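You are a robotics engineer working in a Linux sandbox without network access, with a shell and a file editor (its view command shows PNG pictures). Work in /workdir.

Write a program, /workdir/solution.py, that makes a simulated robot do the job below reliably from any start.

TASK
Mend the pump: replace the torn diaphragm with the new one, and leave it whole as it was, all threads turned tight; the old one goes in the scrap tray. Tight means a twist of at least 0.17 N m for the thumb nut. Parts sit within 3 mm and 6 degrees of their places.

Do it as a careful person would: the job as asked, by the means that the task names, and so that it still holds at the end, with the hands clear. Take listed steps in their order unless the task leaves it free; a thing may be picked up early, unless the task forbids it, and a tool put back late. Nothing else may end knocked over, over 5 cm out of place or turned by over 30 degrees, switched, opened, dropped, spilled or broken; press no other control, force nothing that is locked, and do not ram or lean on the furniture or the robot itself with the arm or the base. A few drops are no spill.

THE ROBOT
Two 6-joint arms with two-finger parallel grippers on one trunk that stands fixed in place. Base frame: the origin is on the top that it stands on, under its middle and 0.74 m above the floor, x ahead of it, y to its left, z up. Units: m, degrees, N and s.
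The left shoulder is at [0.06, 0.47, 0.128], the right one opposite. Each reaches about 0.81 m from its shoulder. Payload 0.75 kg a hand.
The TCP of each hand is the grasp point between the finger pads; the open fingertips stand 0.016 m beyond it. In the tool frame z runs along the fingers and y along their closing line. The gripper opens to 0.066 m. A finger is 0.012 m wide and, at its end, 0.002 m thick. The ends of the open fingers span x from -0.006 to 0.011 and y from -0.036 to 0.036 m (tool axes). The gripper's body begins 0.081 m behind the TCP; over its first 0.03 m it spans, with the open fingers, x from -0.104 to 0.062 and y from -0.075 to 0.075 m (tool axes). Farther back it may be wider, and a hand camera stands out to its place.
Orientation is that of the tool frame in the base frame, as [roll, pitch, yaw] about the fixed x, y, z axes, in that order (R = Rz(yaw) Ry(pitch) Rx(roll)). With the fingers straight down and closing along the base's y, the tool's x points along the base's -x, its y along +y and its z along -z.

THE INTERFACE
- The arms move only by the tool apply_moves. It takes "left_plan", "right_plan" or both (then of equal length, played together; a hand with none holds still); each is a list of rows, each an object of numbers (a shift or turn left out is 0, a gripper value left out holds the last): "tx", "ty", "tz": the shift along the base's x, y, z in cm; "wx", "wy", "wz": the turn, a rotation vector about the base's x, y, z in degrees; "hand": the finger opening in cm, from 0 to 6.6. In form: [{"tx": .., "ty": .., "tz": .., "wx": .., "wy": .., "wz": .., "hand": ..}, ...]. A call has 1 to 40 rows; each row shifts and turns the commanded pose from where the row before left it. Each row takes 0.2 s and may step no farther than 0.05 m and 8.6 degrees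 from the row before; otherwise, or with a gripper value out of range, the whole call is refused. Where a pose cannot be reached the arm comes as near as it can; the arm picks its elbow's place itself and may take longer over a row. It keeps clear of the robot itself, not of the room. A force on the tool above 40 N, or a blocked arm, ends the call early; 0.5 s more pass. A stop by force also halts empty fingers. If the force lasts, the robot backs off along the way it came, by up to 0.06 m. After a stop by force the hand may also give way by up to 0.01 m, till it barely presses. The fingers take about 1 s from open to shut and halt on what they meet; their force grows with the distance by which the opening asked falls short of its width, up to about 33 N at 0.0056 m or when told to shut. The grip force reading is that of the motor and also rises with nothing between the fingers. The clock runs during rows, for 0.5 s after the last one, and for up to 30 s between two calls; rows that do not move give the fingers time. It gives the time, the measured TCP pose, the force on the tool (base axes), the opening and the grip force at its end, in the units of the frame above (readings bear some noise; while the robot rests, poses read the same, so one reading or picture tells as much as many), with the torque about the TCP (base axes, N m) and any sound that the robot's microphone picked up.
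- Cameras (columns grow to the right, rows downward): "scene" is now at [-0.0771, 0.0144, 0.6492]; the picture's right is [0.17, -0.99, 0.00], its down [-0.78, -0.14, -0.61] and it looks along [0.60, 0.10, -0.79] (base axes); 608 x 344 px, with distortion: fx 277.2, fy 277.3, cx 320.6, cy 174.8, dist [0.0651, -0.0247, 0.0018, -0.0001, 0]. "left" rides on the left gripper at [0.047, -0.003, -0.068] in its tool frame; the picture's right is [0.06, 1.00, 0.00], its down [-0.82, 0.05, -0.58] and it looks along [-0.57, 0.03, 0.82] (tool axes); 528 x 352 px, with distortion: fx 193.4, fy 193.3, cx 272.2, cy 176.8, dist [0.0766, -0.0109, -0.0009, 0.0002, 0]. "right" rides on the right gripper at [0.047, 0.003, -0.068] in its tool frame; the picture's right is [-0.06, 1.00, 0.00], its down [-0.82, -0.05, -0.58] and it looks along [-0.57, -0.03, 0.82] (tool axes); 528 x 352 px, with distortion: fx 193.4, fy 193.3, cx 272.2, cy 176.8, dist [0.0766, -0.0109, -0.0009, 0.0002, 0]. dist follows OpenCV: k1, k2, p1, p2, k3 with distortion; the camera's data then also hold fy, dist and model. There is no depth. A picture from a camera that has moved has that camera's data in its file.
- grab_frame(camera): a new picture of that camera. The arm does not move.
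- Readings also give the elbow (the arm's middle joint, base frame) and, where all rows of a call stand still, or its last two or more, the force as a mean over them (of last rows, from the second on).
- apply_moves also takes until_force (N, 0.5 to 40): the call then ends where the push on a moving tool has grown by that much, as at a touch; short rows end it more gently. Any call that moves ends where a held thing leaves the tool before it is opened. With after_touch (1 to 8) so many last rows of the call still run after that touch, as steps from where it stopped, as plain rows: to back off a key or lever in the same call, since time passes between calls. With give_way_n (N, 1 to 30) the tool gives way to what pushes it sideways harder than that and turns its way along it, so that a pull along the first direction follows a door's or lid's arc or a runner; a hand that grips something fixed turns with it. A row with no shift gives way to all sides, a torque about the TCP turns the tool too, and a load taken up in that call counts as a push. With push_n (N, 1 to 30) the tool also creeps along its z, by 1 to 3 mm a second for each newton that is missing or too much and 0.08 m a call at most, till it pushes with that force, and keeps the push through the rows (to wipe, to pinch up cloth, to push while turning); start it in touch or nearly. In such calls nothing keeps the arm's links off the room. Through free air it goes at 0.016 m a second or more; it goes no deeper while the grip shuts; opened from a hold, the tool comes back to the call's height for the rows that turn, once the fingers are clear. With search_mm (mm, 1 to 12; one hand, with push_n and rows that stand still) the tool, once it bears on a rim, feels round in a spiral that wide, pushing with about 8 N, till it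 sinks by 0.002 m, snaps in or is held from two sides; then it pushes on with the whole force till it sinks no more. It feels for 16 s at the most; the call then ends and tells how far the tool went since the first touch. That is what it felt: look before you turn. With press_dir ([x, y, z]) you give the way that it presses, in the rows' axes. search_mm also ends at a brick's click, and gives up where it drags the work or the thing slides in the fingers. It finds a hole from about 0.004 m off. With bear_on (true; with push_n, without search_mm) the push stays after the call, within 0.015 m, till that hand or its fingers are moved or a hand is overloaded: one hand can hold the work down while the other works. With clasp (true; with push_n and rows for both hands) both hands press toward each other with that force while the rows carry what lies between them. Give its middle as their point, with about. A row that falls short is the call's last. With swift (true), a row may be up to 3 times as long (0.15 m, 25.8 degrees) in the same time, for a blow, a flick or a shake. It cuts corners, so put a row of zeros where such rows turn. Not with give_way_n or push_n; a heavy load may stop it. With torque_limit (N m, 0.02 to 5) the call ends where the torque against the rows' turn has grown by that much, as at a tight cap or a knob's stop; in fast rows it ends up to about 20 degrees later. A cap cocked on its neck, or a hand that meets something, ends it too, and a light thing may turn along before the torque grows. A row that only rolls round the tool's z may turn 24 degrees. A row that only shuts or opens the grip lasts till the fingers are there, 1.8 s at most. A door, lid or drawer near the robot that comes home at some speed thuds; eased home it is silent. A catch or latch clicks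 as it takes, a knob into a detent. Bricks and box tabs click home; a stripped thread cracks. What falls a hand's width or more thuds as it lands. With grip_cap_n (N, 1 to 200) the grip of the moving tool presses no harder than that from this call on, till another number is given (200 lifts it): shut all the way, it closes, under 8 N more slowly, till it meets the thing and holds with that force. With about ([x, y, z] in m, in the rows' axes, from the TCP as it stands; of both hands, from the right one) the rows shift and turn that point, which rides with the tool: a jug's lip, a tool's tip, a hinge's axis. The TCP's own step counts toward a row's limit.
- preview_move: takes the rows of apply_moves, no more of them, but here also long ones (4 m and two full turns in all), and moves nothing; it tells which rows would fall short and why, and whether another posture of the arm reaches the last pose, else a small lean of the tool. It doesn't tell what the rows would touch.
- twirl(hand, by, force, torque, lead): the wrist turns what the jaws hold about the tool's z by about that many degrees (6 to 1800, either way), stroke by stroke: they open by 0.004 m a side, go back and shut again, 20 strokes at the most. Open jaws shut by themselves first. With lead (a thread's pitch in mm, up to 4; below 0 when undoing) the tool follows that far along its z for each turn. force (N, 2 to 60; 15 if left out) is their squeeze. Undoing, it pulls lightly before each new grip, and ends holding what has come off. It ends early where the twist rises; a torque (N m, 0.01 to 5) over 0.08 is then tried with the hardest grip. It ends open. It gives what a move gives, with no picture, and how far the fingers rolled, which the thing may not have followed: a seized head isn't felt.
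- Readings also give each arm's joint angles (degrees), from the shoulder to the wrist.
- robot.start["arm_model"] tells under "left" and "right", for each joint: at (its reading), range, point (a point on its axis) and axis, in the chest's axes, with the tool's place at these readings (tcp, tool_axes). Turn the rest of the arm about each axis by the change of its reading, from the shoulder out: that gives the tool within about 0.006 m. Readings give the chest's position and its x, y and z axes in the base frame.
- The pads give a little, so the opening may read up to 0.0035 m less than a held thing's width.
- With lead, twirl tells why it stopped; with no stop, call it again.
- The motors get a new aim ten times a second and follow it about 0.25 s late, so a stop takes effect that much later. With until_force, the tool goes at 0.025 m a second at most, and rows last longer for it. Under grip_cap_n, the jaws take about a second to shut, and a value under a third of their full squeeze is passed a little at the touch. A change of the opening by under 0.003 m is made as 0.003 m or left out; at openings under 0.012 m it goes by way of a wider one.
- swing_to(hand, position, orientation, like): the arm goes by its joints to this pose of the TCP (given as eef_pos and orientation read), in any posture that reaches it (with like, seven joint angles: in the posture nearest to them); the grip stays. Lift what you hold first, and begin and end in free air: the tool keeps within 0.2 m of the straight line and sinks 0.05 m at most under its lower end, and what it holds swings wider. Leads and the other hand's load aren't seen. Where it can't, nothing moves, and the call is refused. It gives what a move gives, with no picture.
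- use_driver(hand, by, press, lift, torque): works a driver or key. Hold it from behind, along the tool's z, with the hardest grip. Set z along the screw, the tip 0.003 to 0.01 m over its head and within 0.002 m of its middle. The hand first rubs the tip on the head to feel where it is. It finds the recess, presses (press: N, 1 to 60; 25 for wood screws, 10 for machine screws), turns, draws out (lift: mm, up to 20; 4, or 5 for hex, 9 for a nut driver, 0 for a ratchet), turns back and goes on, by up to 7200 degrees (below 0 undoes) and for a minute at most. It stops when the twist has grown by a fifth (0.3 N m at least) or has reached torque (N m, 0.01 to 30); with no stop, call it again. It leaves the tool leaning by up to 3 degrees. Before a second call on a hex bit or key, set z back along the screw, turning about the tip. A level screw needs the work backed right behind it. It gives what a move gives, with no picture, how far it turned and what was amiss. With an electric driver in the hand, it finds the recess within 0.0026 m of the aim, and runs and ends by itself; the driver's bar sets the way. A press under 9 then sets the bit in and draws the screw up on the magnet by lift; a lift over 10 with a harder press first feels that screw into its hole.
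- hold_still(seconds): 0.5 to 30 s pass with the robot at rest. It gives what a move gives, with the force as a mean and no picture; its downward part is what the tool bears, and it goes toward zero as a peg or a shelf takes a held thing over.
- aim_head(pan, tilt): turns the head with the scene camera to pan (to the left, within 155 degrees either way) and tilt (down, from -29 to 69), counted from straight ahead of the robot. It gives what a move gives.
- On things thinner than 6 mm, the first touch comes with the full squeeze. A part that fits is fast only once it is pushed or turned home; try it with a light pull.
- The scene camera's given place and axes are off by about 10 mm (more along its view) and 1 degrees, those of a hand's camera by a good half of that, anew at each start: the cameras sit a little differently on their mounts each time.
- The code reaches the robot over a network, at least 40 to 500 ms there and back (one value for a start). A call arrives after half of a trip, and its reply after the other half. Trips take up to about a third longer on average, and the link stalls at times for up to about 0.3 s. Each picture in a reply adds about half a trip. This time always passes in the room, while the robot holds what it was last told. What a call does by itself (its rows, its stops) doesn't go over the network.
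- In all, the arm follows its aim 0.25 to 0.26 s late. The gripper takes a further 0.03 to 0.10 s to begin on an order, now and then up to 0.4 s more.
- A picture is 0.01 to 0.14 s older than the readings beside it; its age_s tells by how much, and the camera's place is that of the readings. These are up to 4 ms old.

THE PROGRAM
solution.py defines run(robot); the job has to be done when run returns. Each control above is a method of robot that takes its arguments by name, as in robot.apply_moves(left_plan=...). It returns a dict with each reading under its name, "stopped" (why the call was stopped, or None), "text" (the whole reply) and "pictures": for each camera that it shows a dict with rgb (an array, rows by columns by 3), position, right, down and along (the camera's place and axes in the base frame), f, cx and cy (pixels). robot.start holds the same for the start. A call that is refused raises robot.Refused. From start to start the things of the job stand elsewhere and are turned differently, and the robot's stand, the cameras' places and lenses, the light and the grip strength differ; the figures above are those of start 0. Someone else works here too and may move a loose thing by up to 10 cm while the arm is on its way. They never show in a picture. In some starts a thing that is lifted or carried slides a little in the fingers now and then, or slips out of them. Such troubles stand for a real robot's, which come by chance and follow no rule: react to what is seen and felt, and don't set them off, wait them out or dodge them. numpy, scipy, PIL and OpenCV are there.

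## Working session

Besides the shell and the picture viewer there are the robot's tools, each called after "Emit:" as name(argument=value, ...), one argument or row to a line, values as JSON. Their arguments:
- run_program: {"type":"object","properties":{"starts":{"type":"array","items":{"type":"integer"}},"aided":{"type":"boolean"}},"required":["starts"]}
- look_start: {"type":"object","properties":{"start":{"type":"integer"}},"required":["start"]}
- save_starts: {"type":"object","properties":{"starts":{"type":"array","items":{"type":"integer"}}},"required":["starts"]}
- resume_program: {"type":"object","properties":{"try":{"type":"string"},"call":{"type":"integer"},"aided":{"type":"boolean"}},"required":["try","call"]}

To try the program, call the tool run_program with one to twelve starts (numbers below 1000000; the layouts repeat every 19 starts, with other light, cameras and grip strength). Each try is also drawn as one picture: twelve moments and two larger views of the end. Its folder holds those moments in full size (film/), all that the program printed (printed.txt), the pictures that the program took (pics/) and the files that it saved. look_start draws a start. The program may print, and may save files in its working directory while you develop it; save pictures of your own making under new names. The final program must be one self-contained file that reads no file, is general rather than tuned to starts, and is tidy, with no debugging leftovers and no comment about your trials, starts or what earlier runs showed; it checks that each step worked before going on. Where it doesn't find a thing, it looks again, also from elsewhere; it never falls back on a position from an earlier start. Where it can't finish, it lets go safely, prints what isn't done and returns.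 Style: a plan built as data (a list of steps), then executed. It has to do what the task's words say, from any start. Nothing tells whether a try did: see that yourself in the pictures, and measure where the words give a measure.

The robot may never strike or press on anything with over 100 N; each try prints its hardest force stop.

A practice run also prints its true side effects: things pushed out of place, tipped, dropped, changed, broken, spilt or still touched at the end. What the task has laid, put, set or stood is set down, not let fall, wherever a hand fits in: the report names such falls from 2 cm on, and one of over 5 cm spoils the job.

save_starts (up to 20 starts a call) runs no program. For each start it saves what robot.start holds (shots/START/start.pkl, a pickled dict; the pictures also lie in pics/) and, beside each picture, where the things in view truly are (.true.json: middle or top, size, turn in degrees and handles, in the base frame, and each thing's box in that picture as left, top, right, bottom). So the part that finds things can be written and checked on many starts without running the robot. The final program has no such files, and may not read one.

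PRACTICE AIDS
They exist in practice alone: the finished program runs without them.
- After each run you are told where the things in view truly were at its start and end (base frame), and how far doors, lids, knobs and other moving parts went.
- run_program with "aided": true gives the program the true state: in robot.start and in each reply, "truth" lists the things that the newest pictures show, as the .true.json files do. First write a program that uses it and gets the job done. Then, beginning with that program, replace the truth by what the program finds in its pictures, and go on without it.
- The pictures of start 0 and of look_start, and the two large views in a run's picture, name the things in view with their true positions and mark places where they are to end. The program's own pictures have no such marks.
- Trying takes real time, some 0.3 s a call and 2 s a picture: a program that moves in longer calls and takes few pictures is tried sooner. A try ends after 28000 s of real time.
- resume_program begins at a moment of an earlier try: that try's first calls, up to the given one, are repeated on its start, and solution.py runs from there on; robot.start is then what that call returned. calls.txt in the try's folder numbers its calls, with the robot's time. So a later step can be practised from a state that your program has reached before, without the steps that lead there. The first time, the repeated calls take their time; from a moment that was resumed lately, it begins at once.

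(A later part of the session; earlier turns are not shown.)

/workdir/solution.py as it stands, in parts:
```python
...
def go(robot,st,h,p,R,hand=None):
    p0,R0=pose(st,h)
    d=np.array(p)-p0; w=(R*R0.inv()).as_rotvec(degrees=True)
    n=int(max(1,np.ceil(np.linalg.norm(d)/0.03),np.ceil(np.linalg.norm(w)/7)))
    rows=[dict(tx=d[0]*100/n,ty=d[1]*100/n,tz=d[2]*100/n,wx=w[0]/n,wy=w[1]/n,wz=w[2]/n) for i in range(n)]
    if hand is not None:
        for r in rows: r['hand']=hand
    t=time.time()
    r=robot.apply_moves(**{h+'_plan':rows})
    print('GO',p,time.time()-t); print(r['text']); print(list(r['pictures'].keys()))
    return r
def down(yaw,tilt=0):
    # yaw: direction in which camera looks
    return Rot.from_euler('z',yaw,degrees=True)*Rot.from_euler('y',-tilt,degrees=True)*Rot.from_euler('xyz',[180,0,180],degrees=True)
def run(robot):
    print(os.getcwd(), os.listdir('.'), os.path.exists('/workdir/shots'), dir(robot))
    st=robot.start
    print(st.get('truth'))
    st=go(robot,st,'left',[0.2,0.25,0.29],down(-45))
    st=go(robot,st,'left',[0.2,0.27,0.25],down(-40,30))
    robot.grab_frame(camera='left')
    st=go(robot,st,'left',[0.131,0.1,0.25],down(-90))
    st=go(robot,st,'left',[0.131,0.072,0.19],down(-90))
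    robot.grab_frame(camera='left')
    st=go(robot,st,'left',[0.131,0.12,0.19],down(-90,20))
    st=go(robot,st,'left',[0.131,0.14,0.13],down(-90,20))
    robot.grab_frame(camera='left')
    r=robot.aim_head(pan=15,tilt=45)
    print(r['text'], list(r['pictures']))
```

```bash
cd /workdir; ls -R runs/002_start3; head -c 3000 runs/002_start3/printed.txt; cat runs/002_start3/calls.txt | cut -c1-300
```

```text
runs/002_start3:
calls.txt
film
film.png
pics
printed.txt
solution.py

runs/002_start3/film:
00_0s.png
01_0s.png
02_6s.png
03_6s.png
04_6s.png
05_6s.png
06_11s.png
07_11s.png
08_11s.png
09_11s.png
10_11s.png
11_11s.png

runs/002_start3/pics:
000_left.json
000_left.png
000_right.json
000_right.png
000_scene.json
000_scene.png
003_left.json
003_left.png
007_left.json
007_left.png
010_left.json
010_left.png
/workdir/runs/002_start3 ['.link', 'solution.py', 'printed.txt', 'pics'] True ['Refused', '__class__', '__delattr__', '__dict__', '__dir__', '__doc__', '__eq__', '__firstlineno__', '__format__', '__ge__', '__getattr__', '__getattribute__', '__getstate__', '__gt__', '__hash__', '__init__', '__init_subclass__', '__le__', '__lt__', '__module__', '__ne__', '__new__', '__reduce__', '__reduce_ex__', '__repr__', '__setattr__', '__sizeof__', '__static_attributes__', '__str__', '__subclasshook__', '__weakref__', '_answer', '_n', 'start']
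[{'name': 'new diaphragm', 'centre': [0.104, 0.146, 0.006], 'size': [0.054, 0.054, 0.012], 'yaw': 156.0, 'tilt': 0, 'foot_top_z': [0.0, 0.012]}, {'name': 'valve head', 'centre': [0.131, 0.046, 0.124], 'size': [0.098, 0.054, 0.028], 'yaw': -135.0, 'tilt': 0, 'foot_top_z': [0.11, 0.138]}, {'name': 'thumb nut', 'centre': [0.131, 0.072, 0.146], 'size': [0.024, 0.023, 0.017], 'yaw': -135.0, 'tilt': 0, 'foot_top_z': [0.138, 0.155]}, {'name': 'thumb nut', 'centre': [0.131, 0.02, 0.146], 'size': [0.024, 0.023, 0.017], 'yaw': -135.0, 'tilt': 0, 'foot_top_z': [0.138, 0.155]}, {'name': 'torn diaphragm', 'centre': [0.131, 0.046, 0.104], 'size': [0.054, 0.054, 0.012], 'yaw': -135.0, 'tilt': 0, 'foot_top_z': [0.098, 0.11]}, {'name': 'mend scrap', 'top': [0.084, -0.127, 0.004], 'size': [0.144, 0.114], 'yaw': -164.0}, {'name': 'repair leaflet', 'centre': [0.441, 0.163, 0.133], 'size': [0.42, 0.193, 0.265], 'yaw': -149.0, 'tilt': 0, 'foot_top_z': [0.0, 0.265]}]
GO [0.2, 0.25, 0.29] 1.0500681400299072
time_s: 2.0
left_eef_pos: [0.2031, 0.2484, 0.2892]
left_orientation: [-179.6, -0.5, 135.5]
left_force: [1.8, -2.5, 2.3]
left_torque: [-0.08, -0.07, 0.0]
left_finger_gap: 0.066
left_gripper_force: 0.0
left_joint angles: [56.7, -16.7, 0.0, 95.9, 0.5, 101.3, 12.3]
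left_elbow: [0.0441, 0.494, 0.4321]
right_eef_pos: [0.3005, -0.4695, 0.327]
right_orientation: [179.9, -0.2, -179.8]
right_force: [1.1, 0.4, 0.9]
right_torque: [-0.03, 0.03, 0.01]
right_finger_gap: 0.066
right_gripper_force: 0.1
right_joint angles: [0.0, -19.3, 0.0, 90.7, 0.1, 108.8, -0.2]
right_elbow: [0.017, -0.47, 0.4308]
left joints allow a turn about the tool's z of: [180.0, -160.0]
chest position: [-0.0, -0.0, 0.128]
chest axes: [[1.0, 0.0, 0.0], [0.0, 1.0, 0.0], [0.0, 0.0, 1.0]]
head pan, tilt: [-26.1, 68.8]
[]
GO [0.2, 0.27, 0.25] 0.8763105869293213
time_s: 3.7
left_eef_pos: [0.1952, 0.2721, 0.2536]
left_orientation: [179.9, 30.0, 139.0]
left_force: [1.4, -1.2, 3.0]
left_torque: [0.07, 0.09, 0.02]
left_finger_gap: 0.066
left_gripper_force: 0.0
left_joint angles: [65.8, -41.2, 0.0, 124.8, -13.1, 69.3, 26.5]
left_elbow: [-0.0031, 0.609, 0.3931]
right_eef_pos: [0.3005, -0.4695, 0.3269]
right_orientation: [179.9, -0.2, -179.8]
right_force: [0.0, -0.1, 0.3]
right_torque: [-0.05, 0.03, -0.02]
right_finger_gap: 0.066
right_gripper_force: 0.0
right_joint angles: [0.0, -19.3, 0.0, 90.7, 0.1, 108.8, -0.2]
right_elbow: [0.017, -0.47, 0.4308]
left joints allow a turn about the tool's z of:1 2.0 s apply_moves
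2 3.7 s apply_moves
3 3.7 s grab_frame
4 6.2 s apply_moves
5 7.4 s apply_moves
6 7.4 s grab_frame
7 8.7 s apply_moves
8 9.7 s apply_moves
9 9.7 s grab_frame
10 11.3 s aim_head
```

View /workdir/runs/002_start3/film.png

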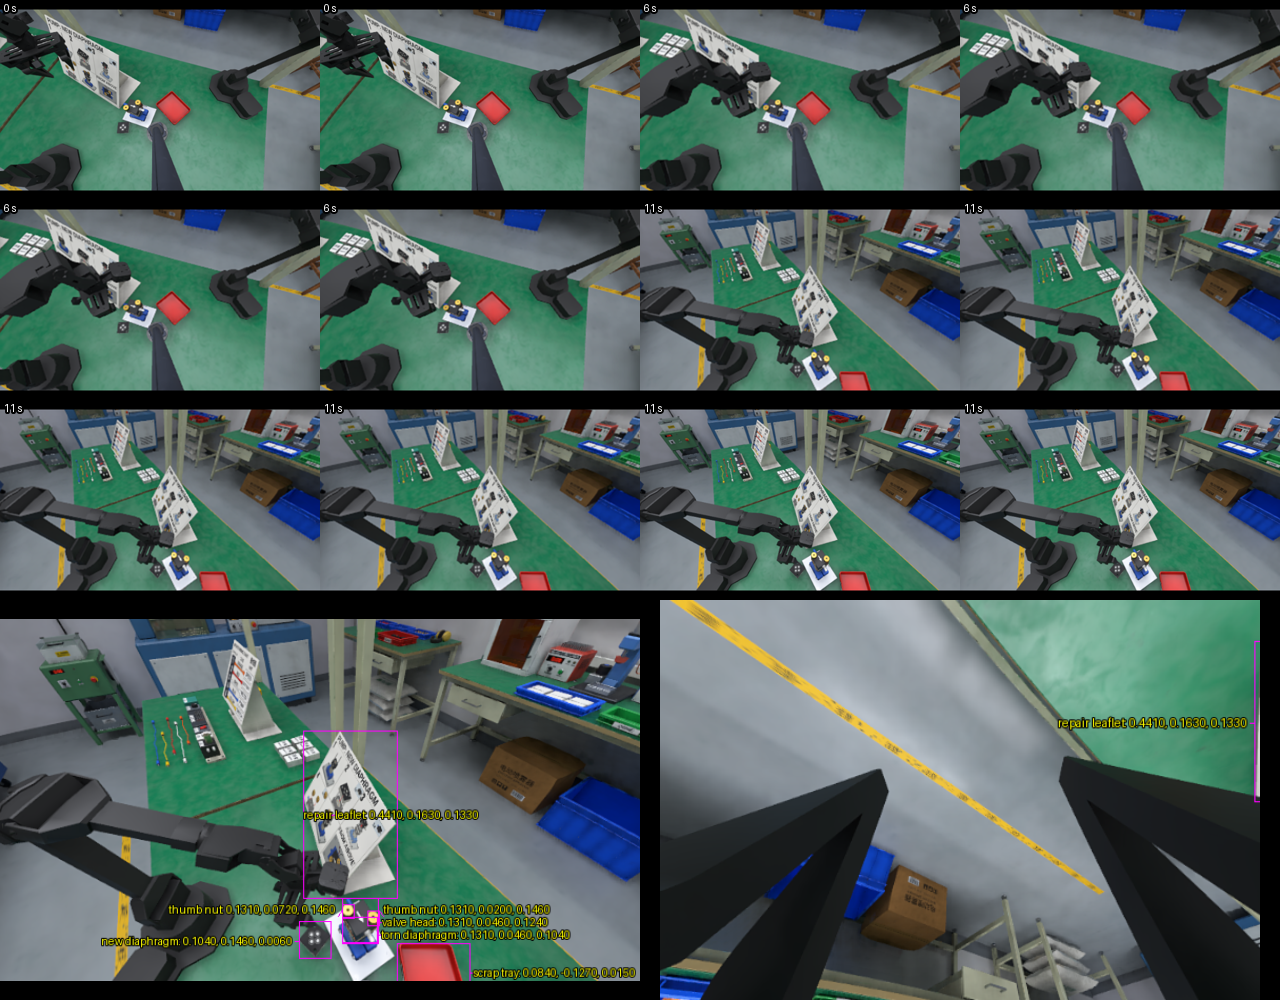

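```bash
cd /workdir; cat > mont.py <<'EOF'
import sys,cv2,numpy as np
# usage: mont.py out cols scale files...
out,cols,sc=sys.argv[1],int(sys.argv[2]),float(sys.argv[3])
ims=[]
for f in sys.argv[4:]:
    im=cv2.imread(f); im=cv2.resize(im,None,fx=sc,fy=sc,interpolation=cv2.INTER_CUBIC if sc>1 else cv2.INTER_AREA)
    cv2.putText(im,f.split('/')[-1][:-4],(5,15),0,0.5,(0,0,255),1); ims.append(im)
H=max(i.shape[0] for i in ims);W=max(i.shape[1] for i in ims)
rows=(len(ims)+cols-1)//cols
g=np.zeros((H*rows,W*cols,3),np.uint8)
for k,i in enumerate(ims): g[k//cols*H:k//cols*H+i.shape[0],k%cols*W:k%cols*W+i.shape[1]]=i
cv2.imwrite(out,g)
EOF
cd runs/002_start3/pics; python3 /workdir/mont.py /tmp/m.png 2 1.5 003_left.png 007_left.png 010_left.png 000_left.png
```

```text
(no output)
```

View /tmp/m.png

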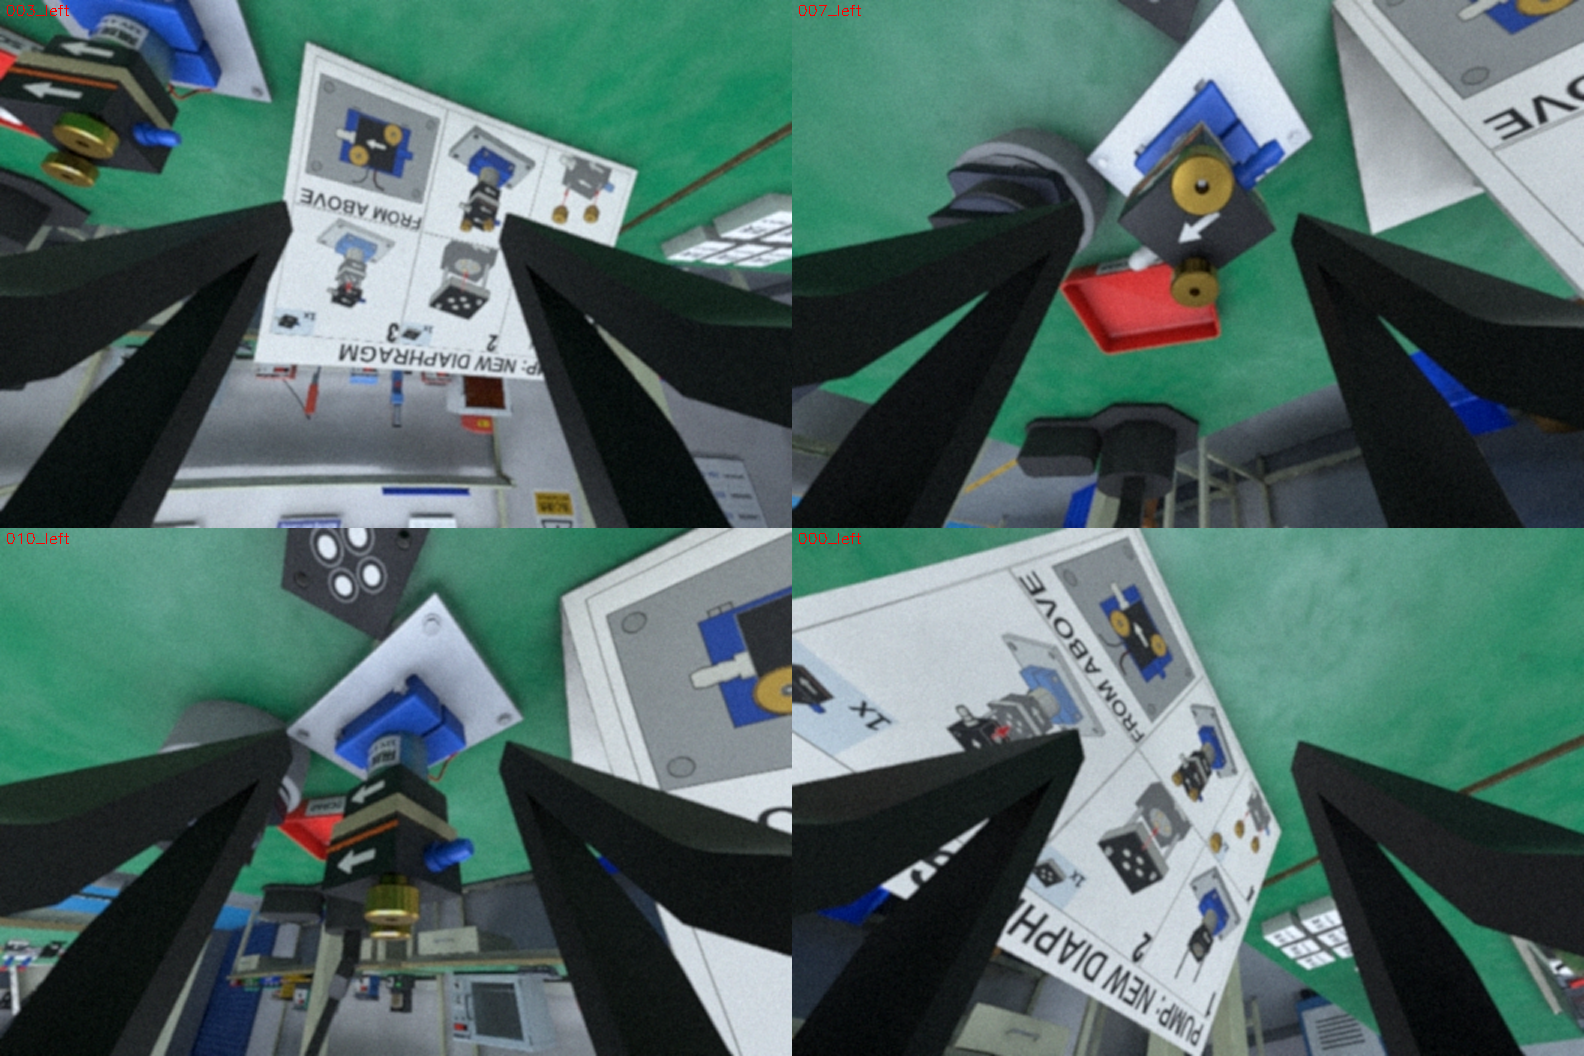

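```bash
cd /workdir; python3 - <<'EOF'
s=open('solution.py').read()
s=s[:s.index('def run(robot)')]
s=s.replace("print('GO',p,time.time()-t); print(r['text']); print(list(r['pictures'].keys()))","print('GO',np.round(p,3),r[h+'_eef_pos'],r['stopped'])")
s+='''
def run(robot):
    st=robot.start
    c=np.array([0.441,0.163,0]); ax=np.array([np.cos(np.radians(-149)),np.sin(np.radians(-149)),0]); n=np.array([-0.515,0.857,0])
    yaw=np.degrees(np.arctan2(-n[1],-n[0]))
    for u in (0.13,0,-0.13):
        for z,dd in ((0.19,0.13),(0.07,0.17)):
            st=go(robot,st,'left',c+ax*u+n*dd+[0,0,z],down(yaw,10))
            robot.grab_frame(camera='left')
    st=go(robot,st,'left',[0.25,0.28,0.2],down(-70))
    st=go(robot,st,'left',[0.104,0.165,0.09],down(-90))
    robot.grab_frame(camera='left')
    st=go(robot,st,'left',[0.104,0.19,0.04],down(-90))
    robot.grab_frame(camera='left')
    st=go(robot,st,'left',[0.104,0.21,0.03],down(-90,40))
    robot.grab_frame(camera='left')
    st=go(robot,st,'left',[0.12,0.14,0.10],down(-90,50))
    robot.grab_frame(camera='left')
    st=go(robot,st,'left',[0.09,0.11,0.11],down(-70,50))
    robot.grab_frame(camera='left')
'''
open('solution.py','w').write(s)
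EOF
```

```text
(no output)
```

Emit:
run_program(
  starts=[3],
  aided=true,
)

```text
start 3: the program ran to its end; ended at 23 s after 23 calls; force stops 0; side effects: none; picture: runs/003_start3/film.png
truly, at the start (base frame, m): new diaphragm middle [0.104, 0.146, 0.006], turned 156.0 degrees; valve head middle [0.131, 0.046, 0.124], turned -135.0 degrees; thumb nut middle [0.131, 0.072, 0.146], turned -135.0 degrees; thumb nut middle [0.131, 0.02, 0.146], turned -135.0 degrees; torn diaphragm middle [0.131, 0.046, 0.104], turned -135.0 degrees; mend scrap top [0.084, -0.127, 0.004], turned -164.0 degrees; repair leaflet middle [0.441, 0.163, 0.133], turned -149.0 degrees
truly, at the end (base frame, m): new diaphragm middle [0.104, 0.146, 0.006], turned 156.0 degrees; valve head middle [0.131, 0.046, 0.124], turned -135.0 degrees; thumb nut middle [0.131, 0.072, 0.146], turned -135.0 degrees; thumb nut middle [0.131, 0.02, 0.146], turned -135.0 degrees; torn diaphragm middle [0.131, 0.046, 0.104], turned -135.0 degrees; mend scrap top [0.084, -0.127, 0.004], turned -164.0 degrees; scrap tray middle [0.084, -0.127, 0.015], turned -164.0 degrees; repair leaflet middle [0.441, 0.163, 0.133], turned -149.0 degrees
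GO [0.263 0.207 0.19 ] [0.2639, 0.208, 0.1873] None
GO [0.242 0.242 0.07 ] [0.2382, 0.2428, 0.0794] None
GO [0.374 0.274 0.19 ] [0.3725, 0.2719, 0.1842] None
GO [0.353 0.309 0.07 ] [0.3574, 0.3086, 0.0763] None
GO [0.485 0.341 0.19 ] [0.4799, 0.3444, 0.1808] None
GO [0.465 0.376 0.07 ] [0.4681, 0.3726, 0.079] None
GO [0.25 0.28 0.2 ] [0.2509, 0.2827, 0.1855] None
GO [0.104 0.165 0.09 ] [0.1053, 0.1722, 0.1005] None
GO [0.104 0.19  0.04 ] [0.104, 0.182, 0.0447] None
GO [0.104 0.21  0.03 ] [0.1027, 0.2119, 0.0231] None
GO [0.12 0.14 0.1 ] [0.119, 0.1449, 0.0928] None
GO [0.09 0.11 0.11] [0.1096, 0.132, 0.1003] None
```

```bash
cd /workdir/runs/003_start3/pics; ls *left.png; F=($(ls *left.png)); python3 - <<'EOF'
import cv2,glob,numpy as np
F=sorted(glob.glob('*left.png'))[1:]
ims=[cv2.resize(cv2.imread(f)[::-1,::-1],None,fx=1.5,fy=1.5,interpolation=cv2.INTER_CUBIC) for f in F]
cv2.imwrite('/tmp/m.png',np.vstack([np.hstack(ims[i:i+2]) for i in (0,2,4)]))
ims.append(ims[-1])
cv2.imwrite('/tmp/m2.png',np.vstack([np.hstack(ims[i:i+2]) for i in (6,8,10)]))
EOF
```

```text
000_left.png
002_left.png
004_left.png
007_left.png
009_left.png
011_left.png
014_left.png
017_left.png
020_left.png
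022_left.png
024_left.png
027_left.png
```

View /tmp/m.png

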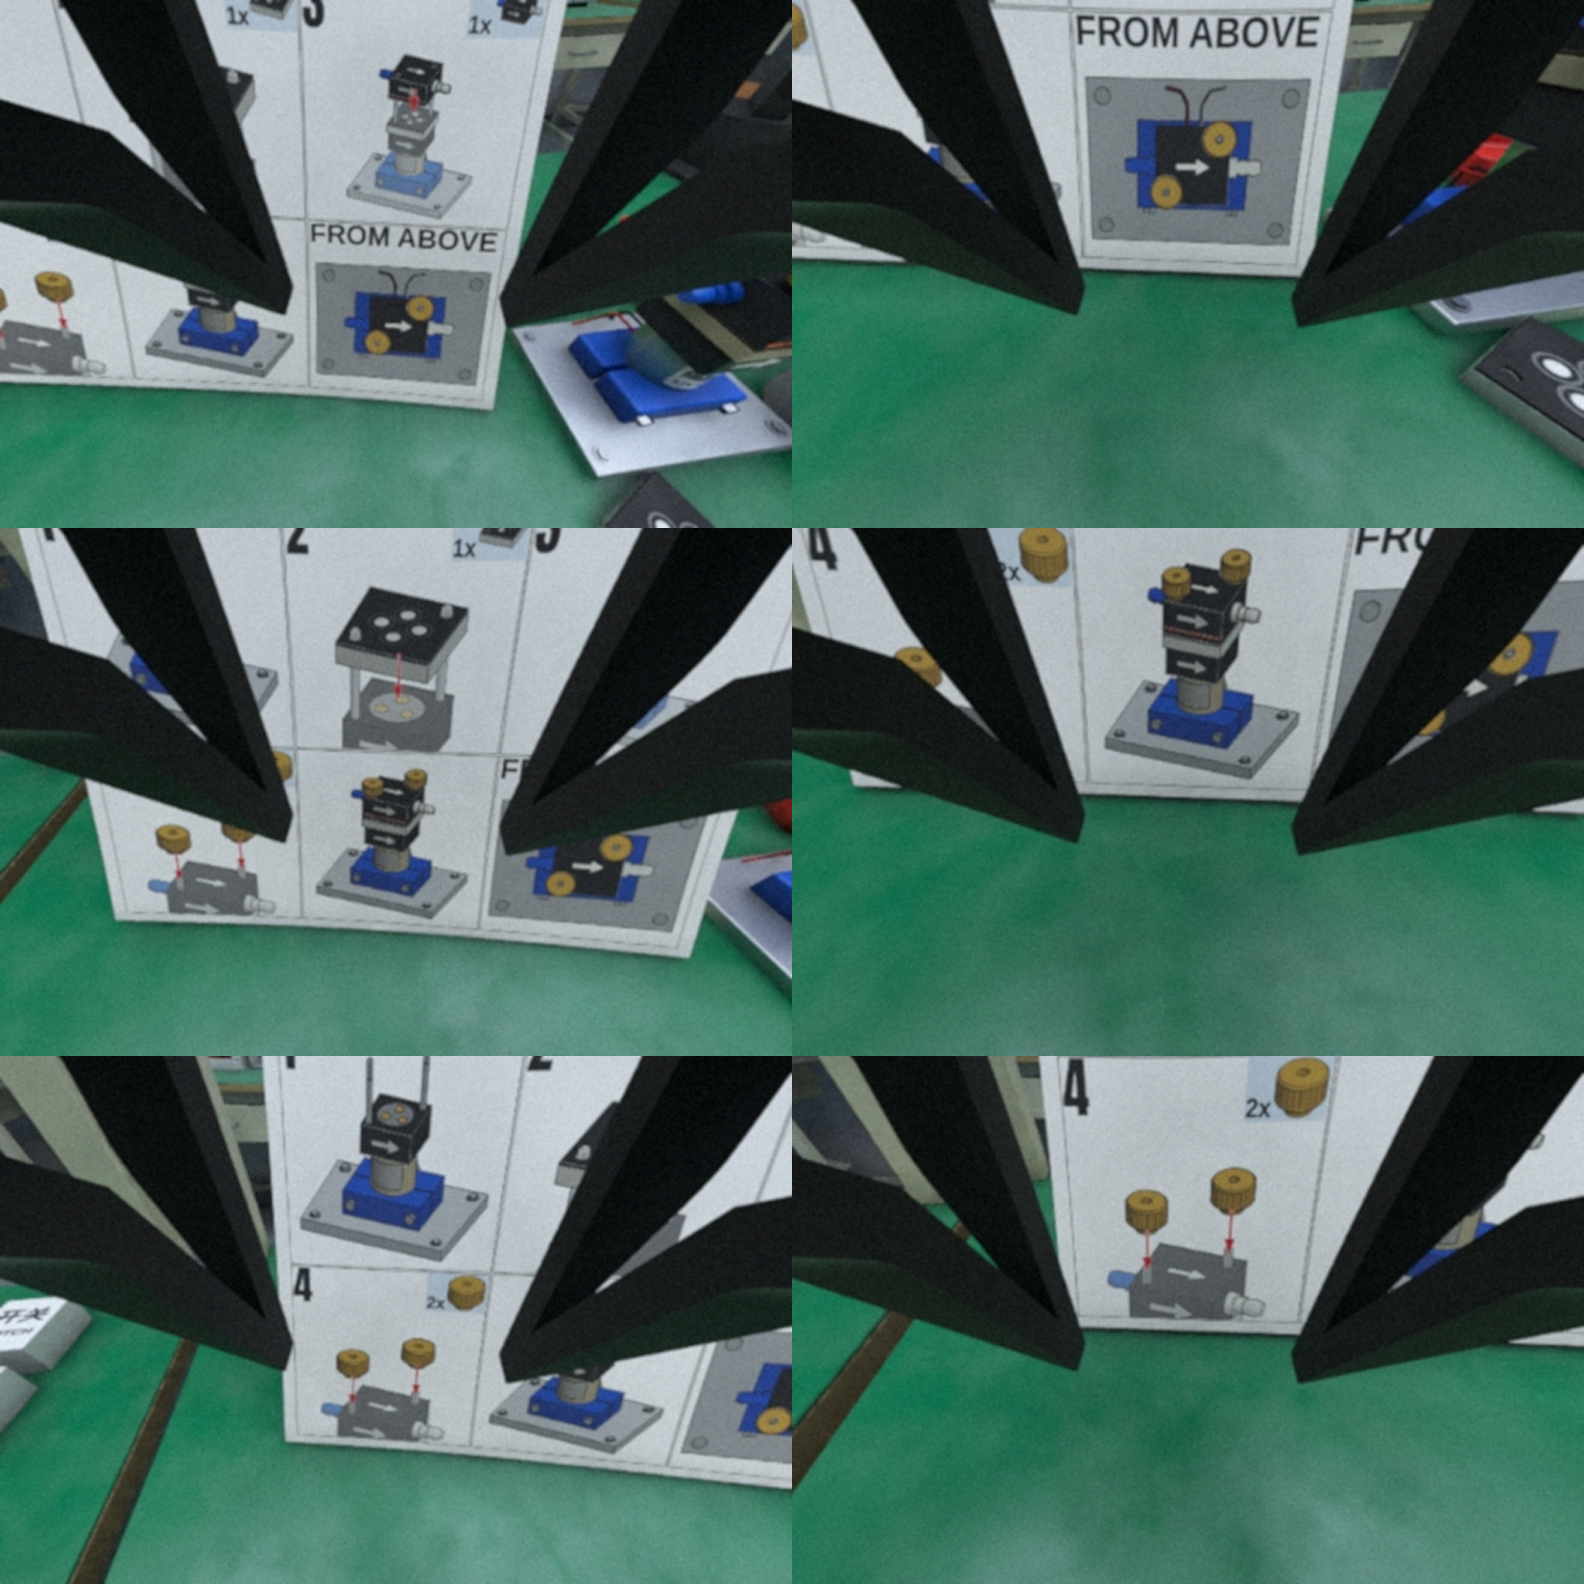

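View /tmp/m2.png

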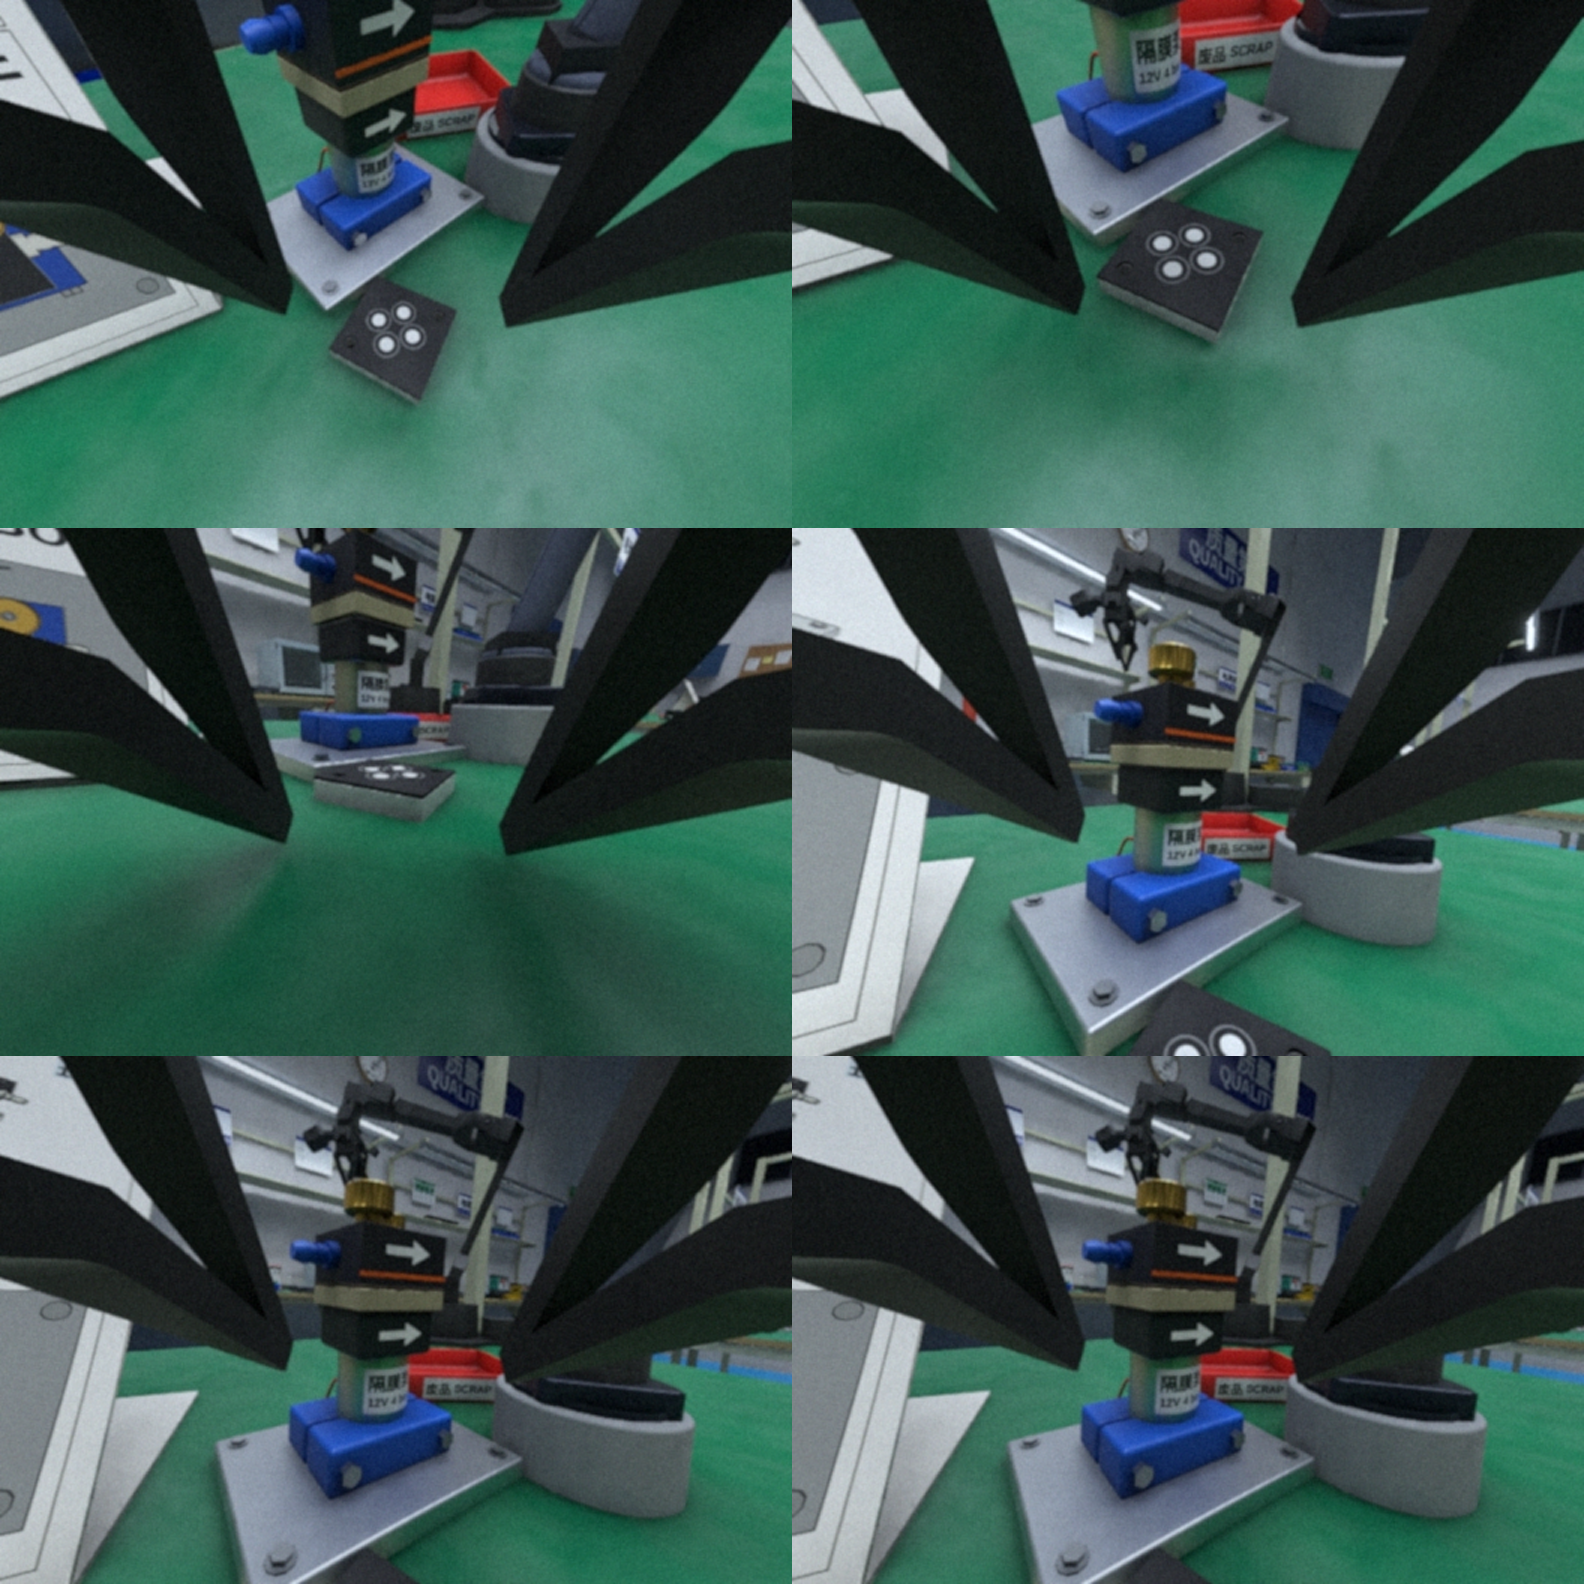

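```bash
cd /workdir; mkdir -p dev; cat > dev/devlib.py <<'EOF'
import numpy as np, pickle, time
from scipy.spatial.transform import Rotation as Rot
def pose(r,h):
    return np.array(r[h+'_eef_pos']), Rot.from_euler('xyz',r[h+'_orientation'],degrees=True)
def down(yaw,tilt=0):
    return Rot.from_euler('z',yaw,degrees=True)*Rot.from_euler('y',-tilt,degrees=True)*Rot.from_euler('xyz',[180,0,180],degrees=True)
class A:
    def __init__(s,robot,h):
        s.robot=robot; s.h=h; s.st=robot.start; s.p,s.R=pose(s.st,h); s.log=[]
    def rep(s,tag):
        p,R=pose(s.st,s.h); h=s.h
        print(tag,'t',s.st['time_s'],'p',p,'err mm',np.round((p-s.p)*1e3,1),'rot',np.round((R*s.R.inv()).as_rotvec(degrees=True),1),'F',s.st[h+'_force'],'T',s.st[h+'_torque'],'gap',s.st[h+'_finger_gap'],s.st[h+'_gripper_force'],s.st['stopped'] or '')
    def go(s,p=None,R=None,hand=None,step=0.03,still=0,tag='go',**kw):
        p=s.p if p is None else np.array(p,float); R=s.R if R is None else R
        d=p-s.p; w=(R*s.R.inv()).as_rotvec(degrees=True)
        n=int(max(1,np.ceil(np.linalg.norm(d)/step-1e-6),np.ceil(np.linalg.norm(w)/7)))
        rows=[dict(tx=d[0]*100/n,ty=d[1]*100/n,tz=d[2]*100/n,wx=w[0]/n,wy=w[1]/n,wz=w[2]/n) for i in range(n)]+[{'tx':0} for i in range(still)]
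        if hand is not None:
            for r in rows: r['hand']=hand
        s.st=s.robot.apply_moves(**{s.h+'_plan':rows},**kw); s.p=p; s.R=R
        s.rep(tag)
    def shot(s,cam=None,tag=''):
        cam=cam or s.h
        r=s.robot.grab_frame(camera=cam)
        s.log.append(dict(tag=tag,cam=cam,pic=r['pictures'][cam],st={k:v for k,v in s.st.items() if k!='pictures'},r={k:v for k,v in r.items() if k!='pictures'}))
        return r
    def save(s,name):
        pickle.dump(dict(log=s.log,start=s.robot.start),open(name,'wb'))
EOF
cat > solution.py <<'EOF'
import sys; sys.path.insert(0,'/workdir/dev')
from devlib import *
def run(robot):
    a=A(robot,'left')
    c=np.array([0.152,0.095,0])
    a.go(c+[0,0,0.26],down(-75))
    r=a.shot(); print({k:v for k,v in r.items() if k!='pictures'})
    a.go(c+[0,0,0.19],down(-75))
    a.go(still=3,tag='still')
    a.go(still=3,tag='still')
    for ax in range(3):
        e=np.eye(3)[ax]
        for sg,n in ((1,6),(-1,12),(1,6)):
            for i in range(n):
                a.go(a.p+e*sg*0.002,tag=f'ax{ax} {sg}')
    for yaw in (-160,-120,-80,-40,0,40):
        for back,z,tilt in ((0.0,0.19,0),(0.05,0.2,0),(0.06,0.13,30)):
            d=np.array([np.cos(np.radians(yaw)),np.sin(np.radians(yaw)),0])
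            a.go(c-d*back+[0,0,z],down(yaw,tilt))
            a.shot()
        a.go(c-d*back+[0,0,0.22],down(yaw,0))
    a.go(c+[0.1,0.1,0.2],down(-60))
    for g in (6.6,5.4,4,2.4,1.2,0):
        a.go(hand=g,still=3); a.shot(tag='gap')
    a.save('log.pkl')
EOF
```

```text
(no output)
```

Emit:
run_program(
  starts=[0],
  aided=true,
)

```text
start 0: the program ran to its end; ended at 120 s after 132 calls; force stops 0; side effects: none; picture: runs/004_start0/film.png
truly, at the start (base frame, m): new diaphragm middle [0.237, -0.078, 0.006], turned 163.0 degrees; valve head middle [0.152, 0.095, 0.124], turned 45.0 degrees; thumb nut middle [0.152, 0.069, 0.146], turned 45.0 degrees; thumb nut middle [0.152, 0.122, 0.146], turned 45.0 degrees; torn diaphragm middle [0.152, 0.095, 0.104], turned 45.0 degrees; mend scrap top [0.401, 0.158, 0.004], turned 76.0 degrees; scrap tray middle [0.401, 0.158, 0.015], turned 76.0 degrees
truly, at the end (base frame, m): new diaphragm middle [0.237, -0.078, 0.006], turned 163.0 degrees; valve head middle [0.152, 0.095, 0.124], turned 45.0 degrees; thumb nut middle [0.152, 0.069, 0.146], turned 45.0 degrees; thumb nut middle [0.152, 0.122, 0.146], turned 45.0 degrees; torn diaphragm middle [0.152, 0.095, 0.104], turned 45.0 degrees; mend scrap top [0.401, 0.158, 0.004], turned 76.0 degrees; scrap tray middle [0.401, 0.158, 0.015], turned 76.0 degrees
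 0.0661 0.0 
go t 88.8 p [0.1156 0.125  0.1928] err mm [ 1.9 -2.1 -7.2] rot [ 0.8  0.1 -0. ] F [1.5, -4.4, 1.7] T [-0.03, -0.04, -0.05] gap 0.0661 0.1 
go t 90.7 p [0.1055 0.1353 0.1256] err mm [-0.5  1.7 -4.4] rot [ 1.1 -0.2  0.2] F [-0.3, -4.1, 0.2] T [0.07, -0.02, 0.03] gap 0.0661 0.1 
go t 92.5 p [0.1051 0.1369 0.2191] err mm [-0.9  3.3 -0.9] rot [-0.2 -0.2 -0.2] F [-0.5, 3.1, -2.9] T [-0.08, -0.01, 0.0] gap 0.0661 0.1 
go t 94.3 p [0.1495 0.1003 0.1895] err mm [-2.5  5.3 -0.5] rot [ 0.7 -0.2 -0.6] F [-1.3, 4.2, -1.3] T [0.12, 0.0, 0.0] gap 0.0661 0.0 
go t 95.4 p [0.1027 0.0961 0.1895] err mm [  0.7   1.1 -10.5] rot [ 1.7 -0.2 -0.2] F [-0.4, -0.2, -1.7] T [-0.09, -0.04, -0.04] gap 0.0661 0.0 
go t 97.2 p [0.0908 0.0959 0.1351] err mm [-1.2  0.9  5.1] rot [-0.5 -0.1 -0.1] F [-0.9, -1.3, 2.3] T [0.13, -0.01, 0.03] gap 0.0661 0.2 
go t 98.9 p [0.091  0.0955 0.2056] err mm [ -1.    0.5 -14.4] rot [ 2.2 -1.  -0.3] F [0.9, 0.1, -3.1] T [-0.1, -0.02, 0.0] gap 0.0661 0.0 
go t 100.7 p [0.1504 0.0961 0.1956] err mm [-1.6  1.1  5.6] rot [ 0.2 -0.7 -0.4] F [-0.3, -1.0, 2.6] T [0.12, 0.0, 0.02] gap 0.0661 0.0 
go t 101.9 p [0.1153 0.0673 0.1989] err mm [ 1.6  4.4 -1.1] rot [ 0.7 -0.6  0. ] F [-0.2, 5.6, -2.2] T [-0.13, -0.02, -0.01] gap 0.0661 0.0 
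go t 103.8 p [0.106  0.0601 0.1296] err mm [-0.   3.7 -0.4] rot [ 0.6 -0.4 -0. ] F [0.8, 5.9, -0.7] T [-0.11, 0.05, -0.06] gap 0.0661 0.0 
go t 105.6 p [0.1053 0.0552 0.2069] err mm [ -0.7  -1.2 -13.1] rot [ 2.7 -1.1  0.1] F [-0.3, -4.4, 0.9] T [0.16, 0.0, -0.02] gap 0.0661 0.0 
go t 109.2 p [0.2514 0.193  0.1942] err mm [-0.6 -2.  -5.8] rot [ 1.   1.  -0.1] F [2.7, -4.5, 0.8] T [0.1, 0.02, 0.0] gap 0.0661 0.0 
go t 110.6 p [0.2515 0.1939 0.1941] err mm [-0.5 -1.1 -5.9] rot [ 1.   1.  -0.1] F [3.4, -4.0, 0.5] T [0.09, 0.08, -0.01] gap 0.0661 0.2 
go t 112.3 p [0.2516 0.194  0.194 ] err mm [-0.4 -1.  -6. ] rot [ 0.8  1.2 -0.1] F [2.5, -2.7, 1.7] T [0.08, 0.01, 0.03] gap 0.054 0.1 
go t 114.1 p [0.2519 0.1942 0.194 ] err mm [-0.1 -0.8 -6. ] rot [ 0.9  1.1 -0.1] F [2.5, -1.9, 0.9] T [0.01, 0.03, 0.0] gap 0.0399 0.1 
go t 115.8 p [0.2513 0.1938 0.194 ] err mm [-0.7 -1.2 -6. ] rot [ 0.7  1.2 -0.1] F [3.5, -3.3, 1.9] T [0.12, 0.07, 0.02] gap 0.0239 0.0 
go t 117.6 p [0.2518 0.1943 0.1941] err mm [-0.2 -0.7 -5.9] rot [ 0.8  1.  -0.2] F [2.1, -2.0, -0.6] T [-0.06, -0.02, 0.0] gap 0.0122 0.0 
go t 119.3 p [0.2517 0.1944 0.1943] err mm [-0.3 -0.6 -5.7] rot [ 0.7  1.1 -0.2] F [0.5, -2.3, -0.5] T [-0.04, -0.07, 0.0] gap 0.0 26.2
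```

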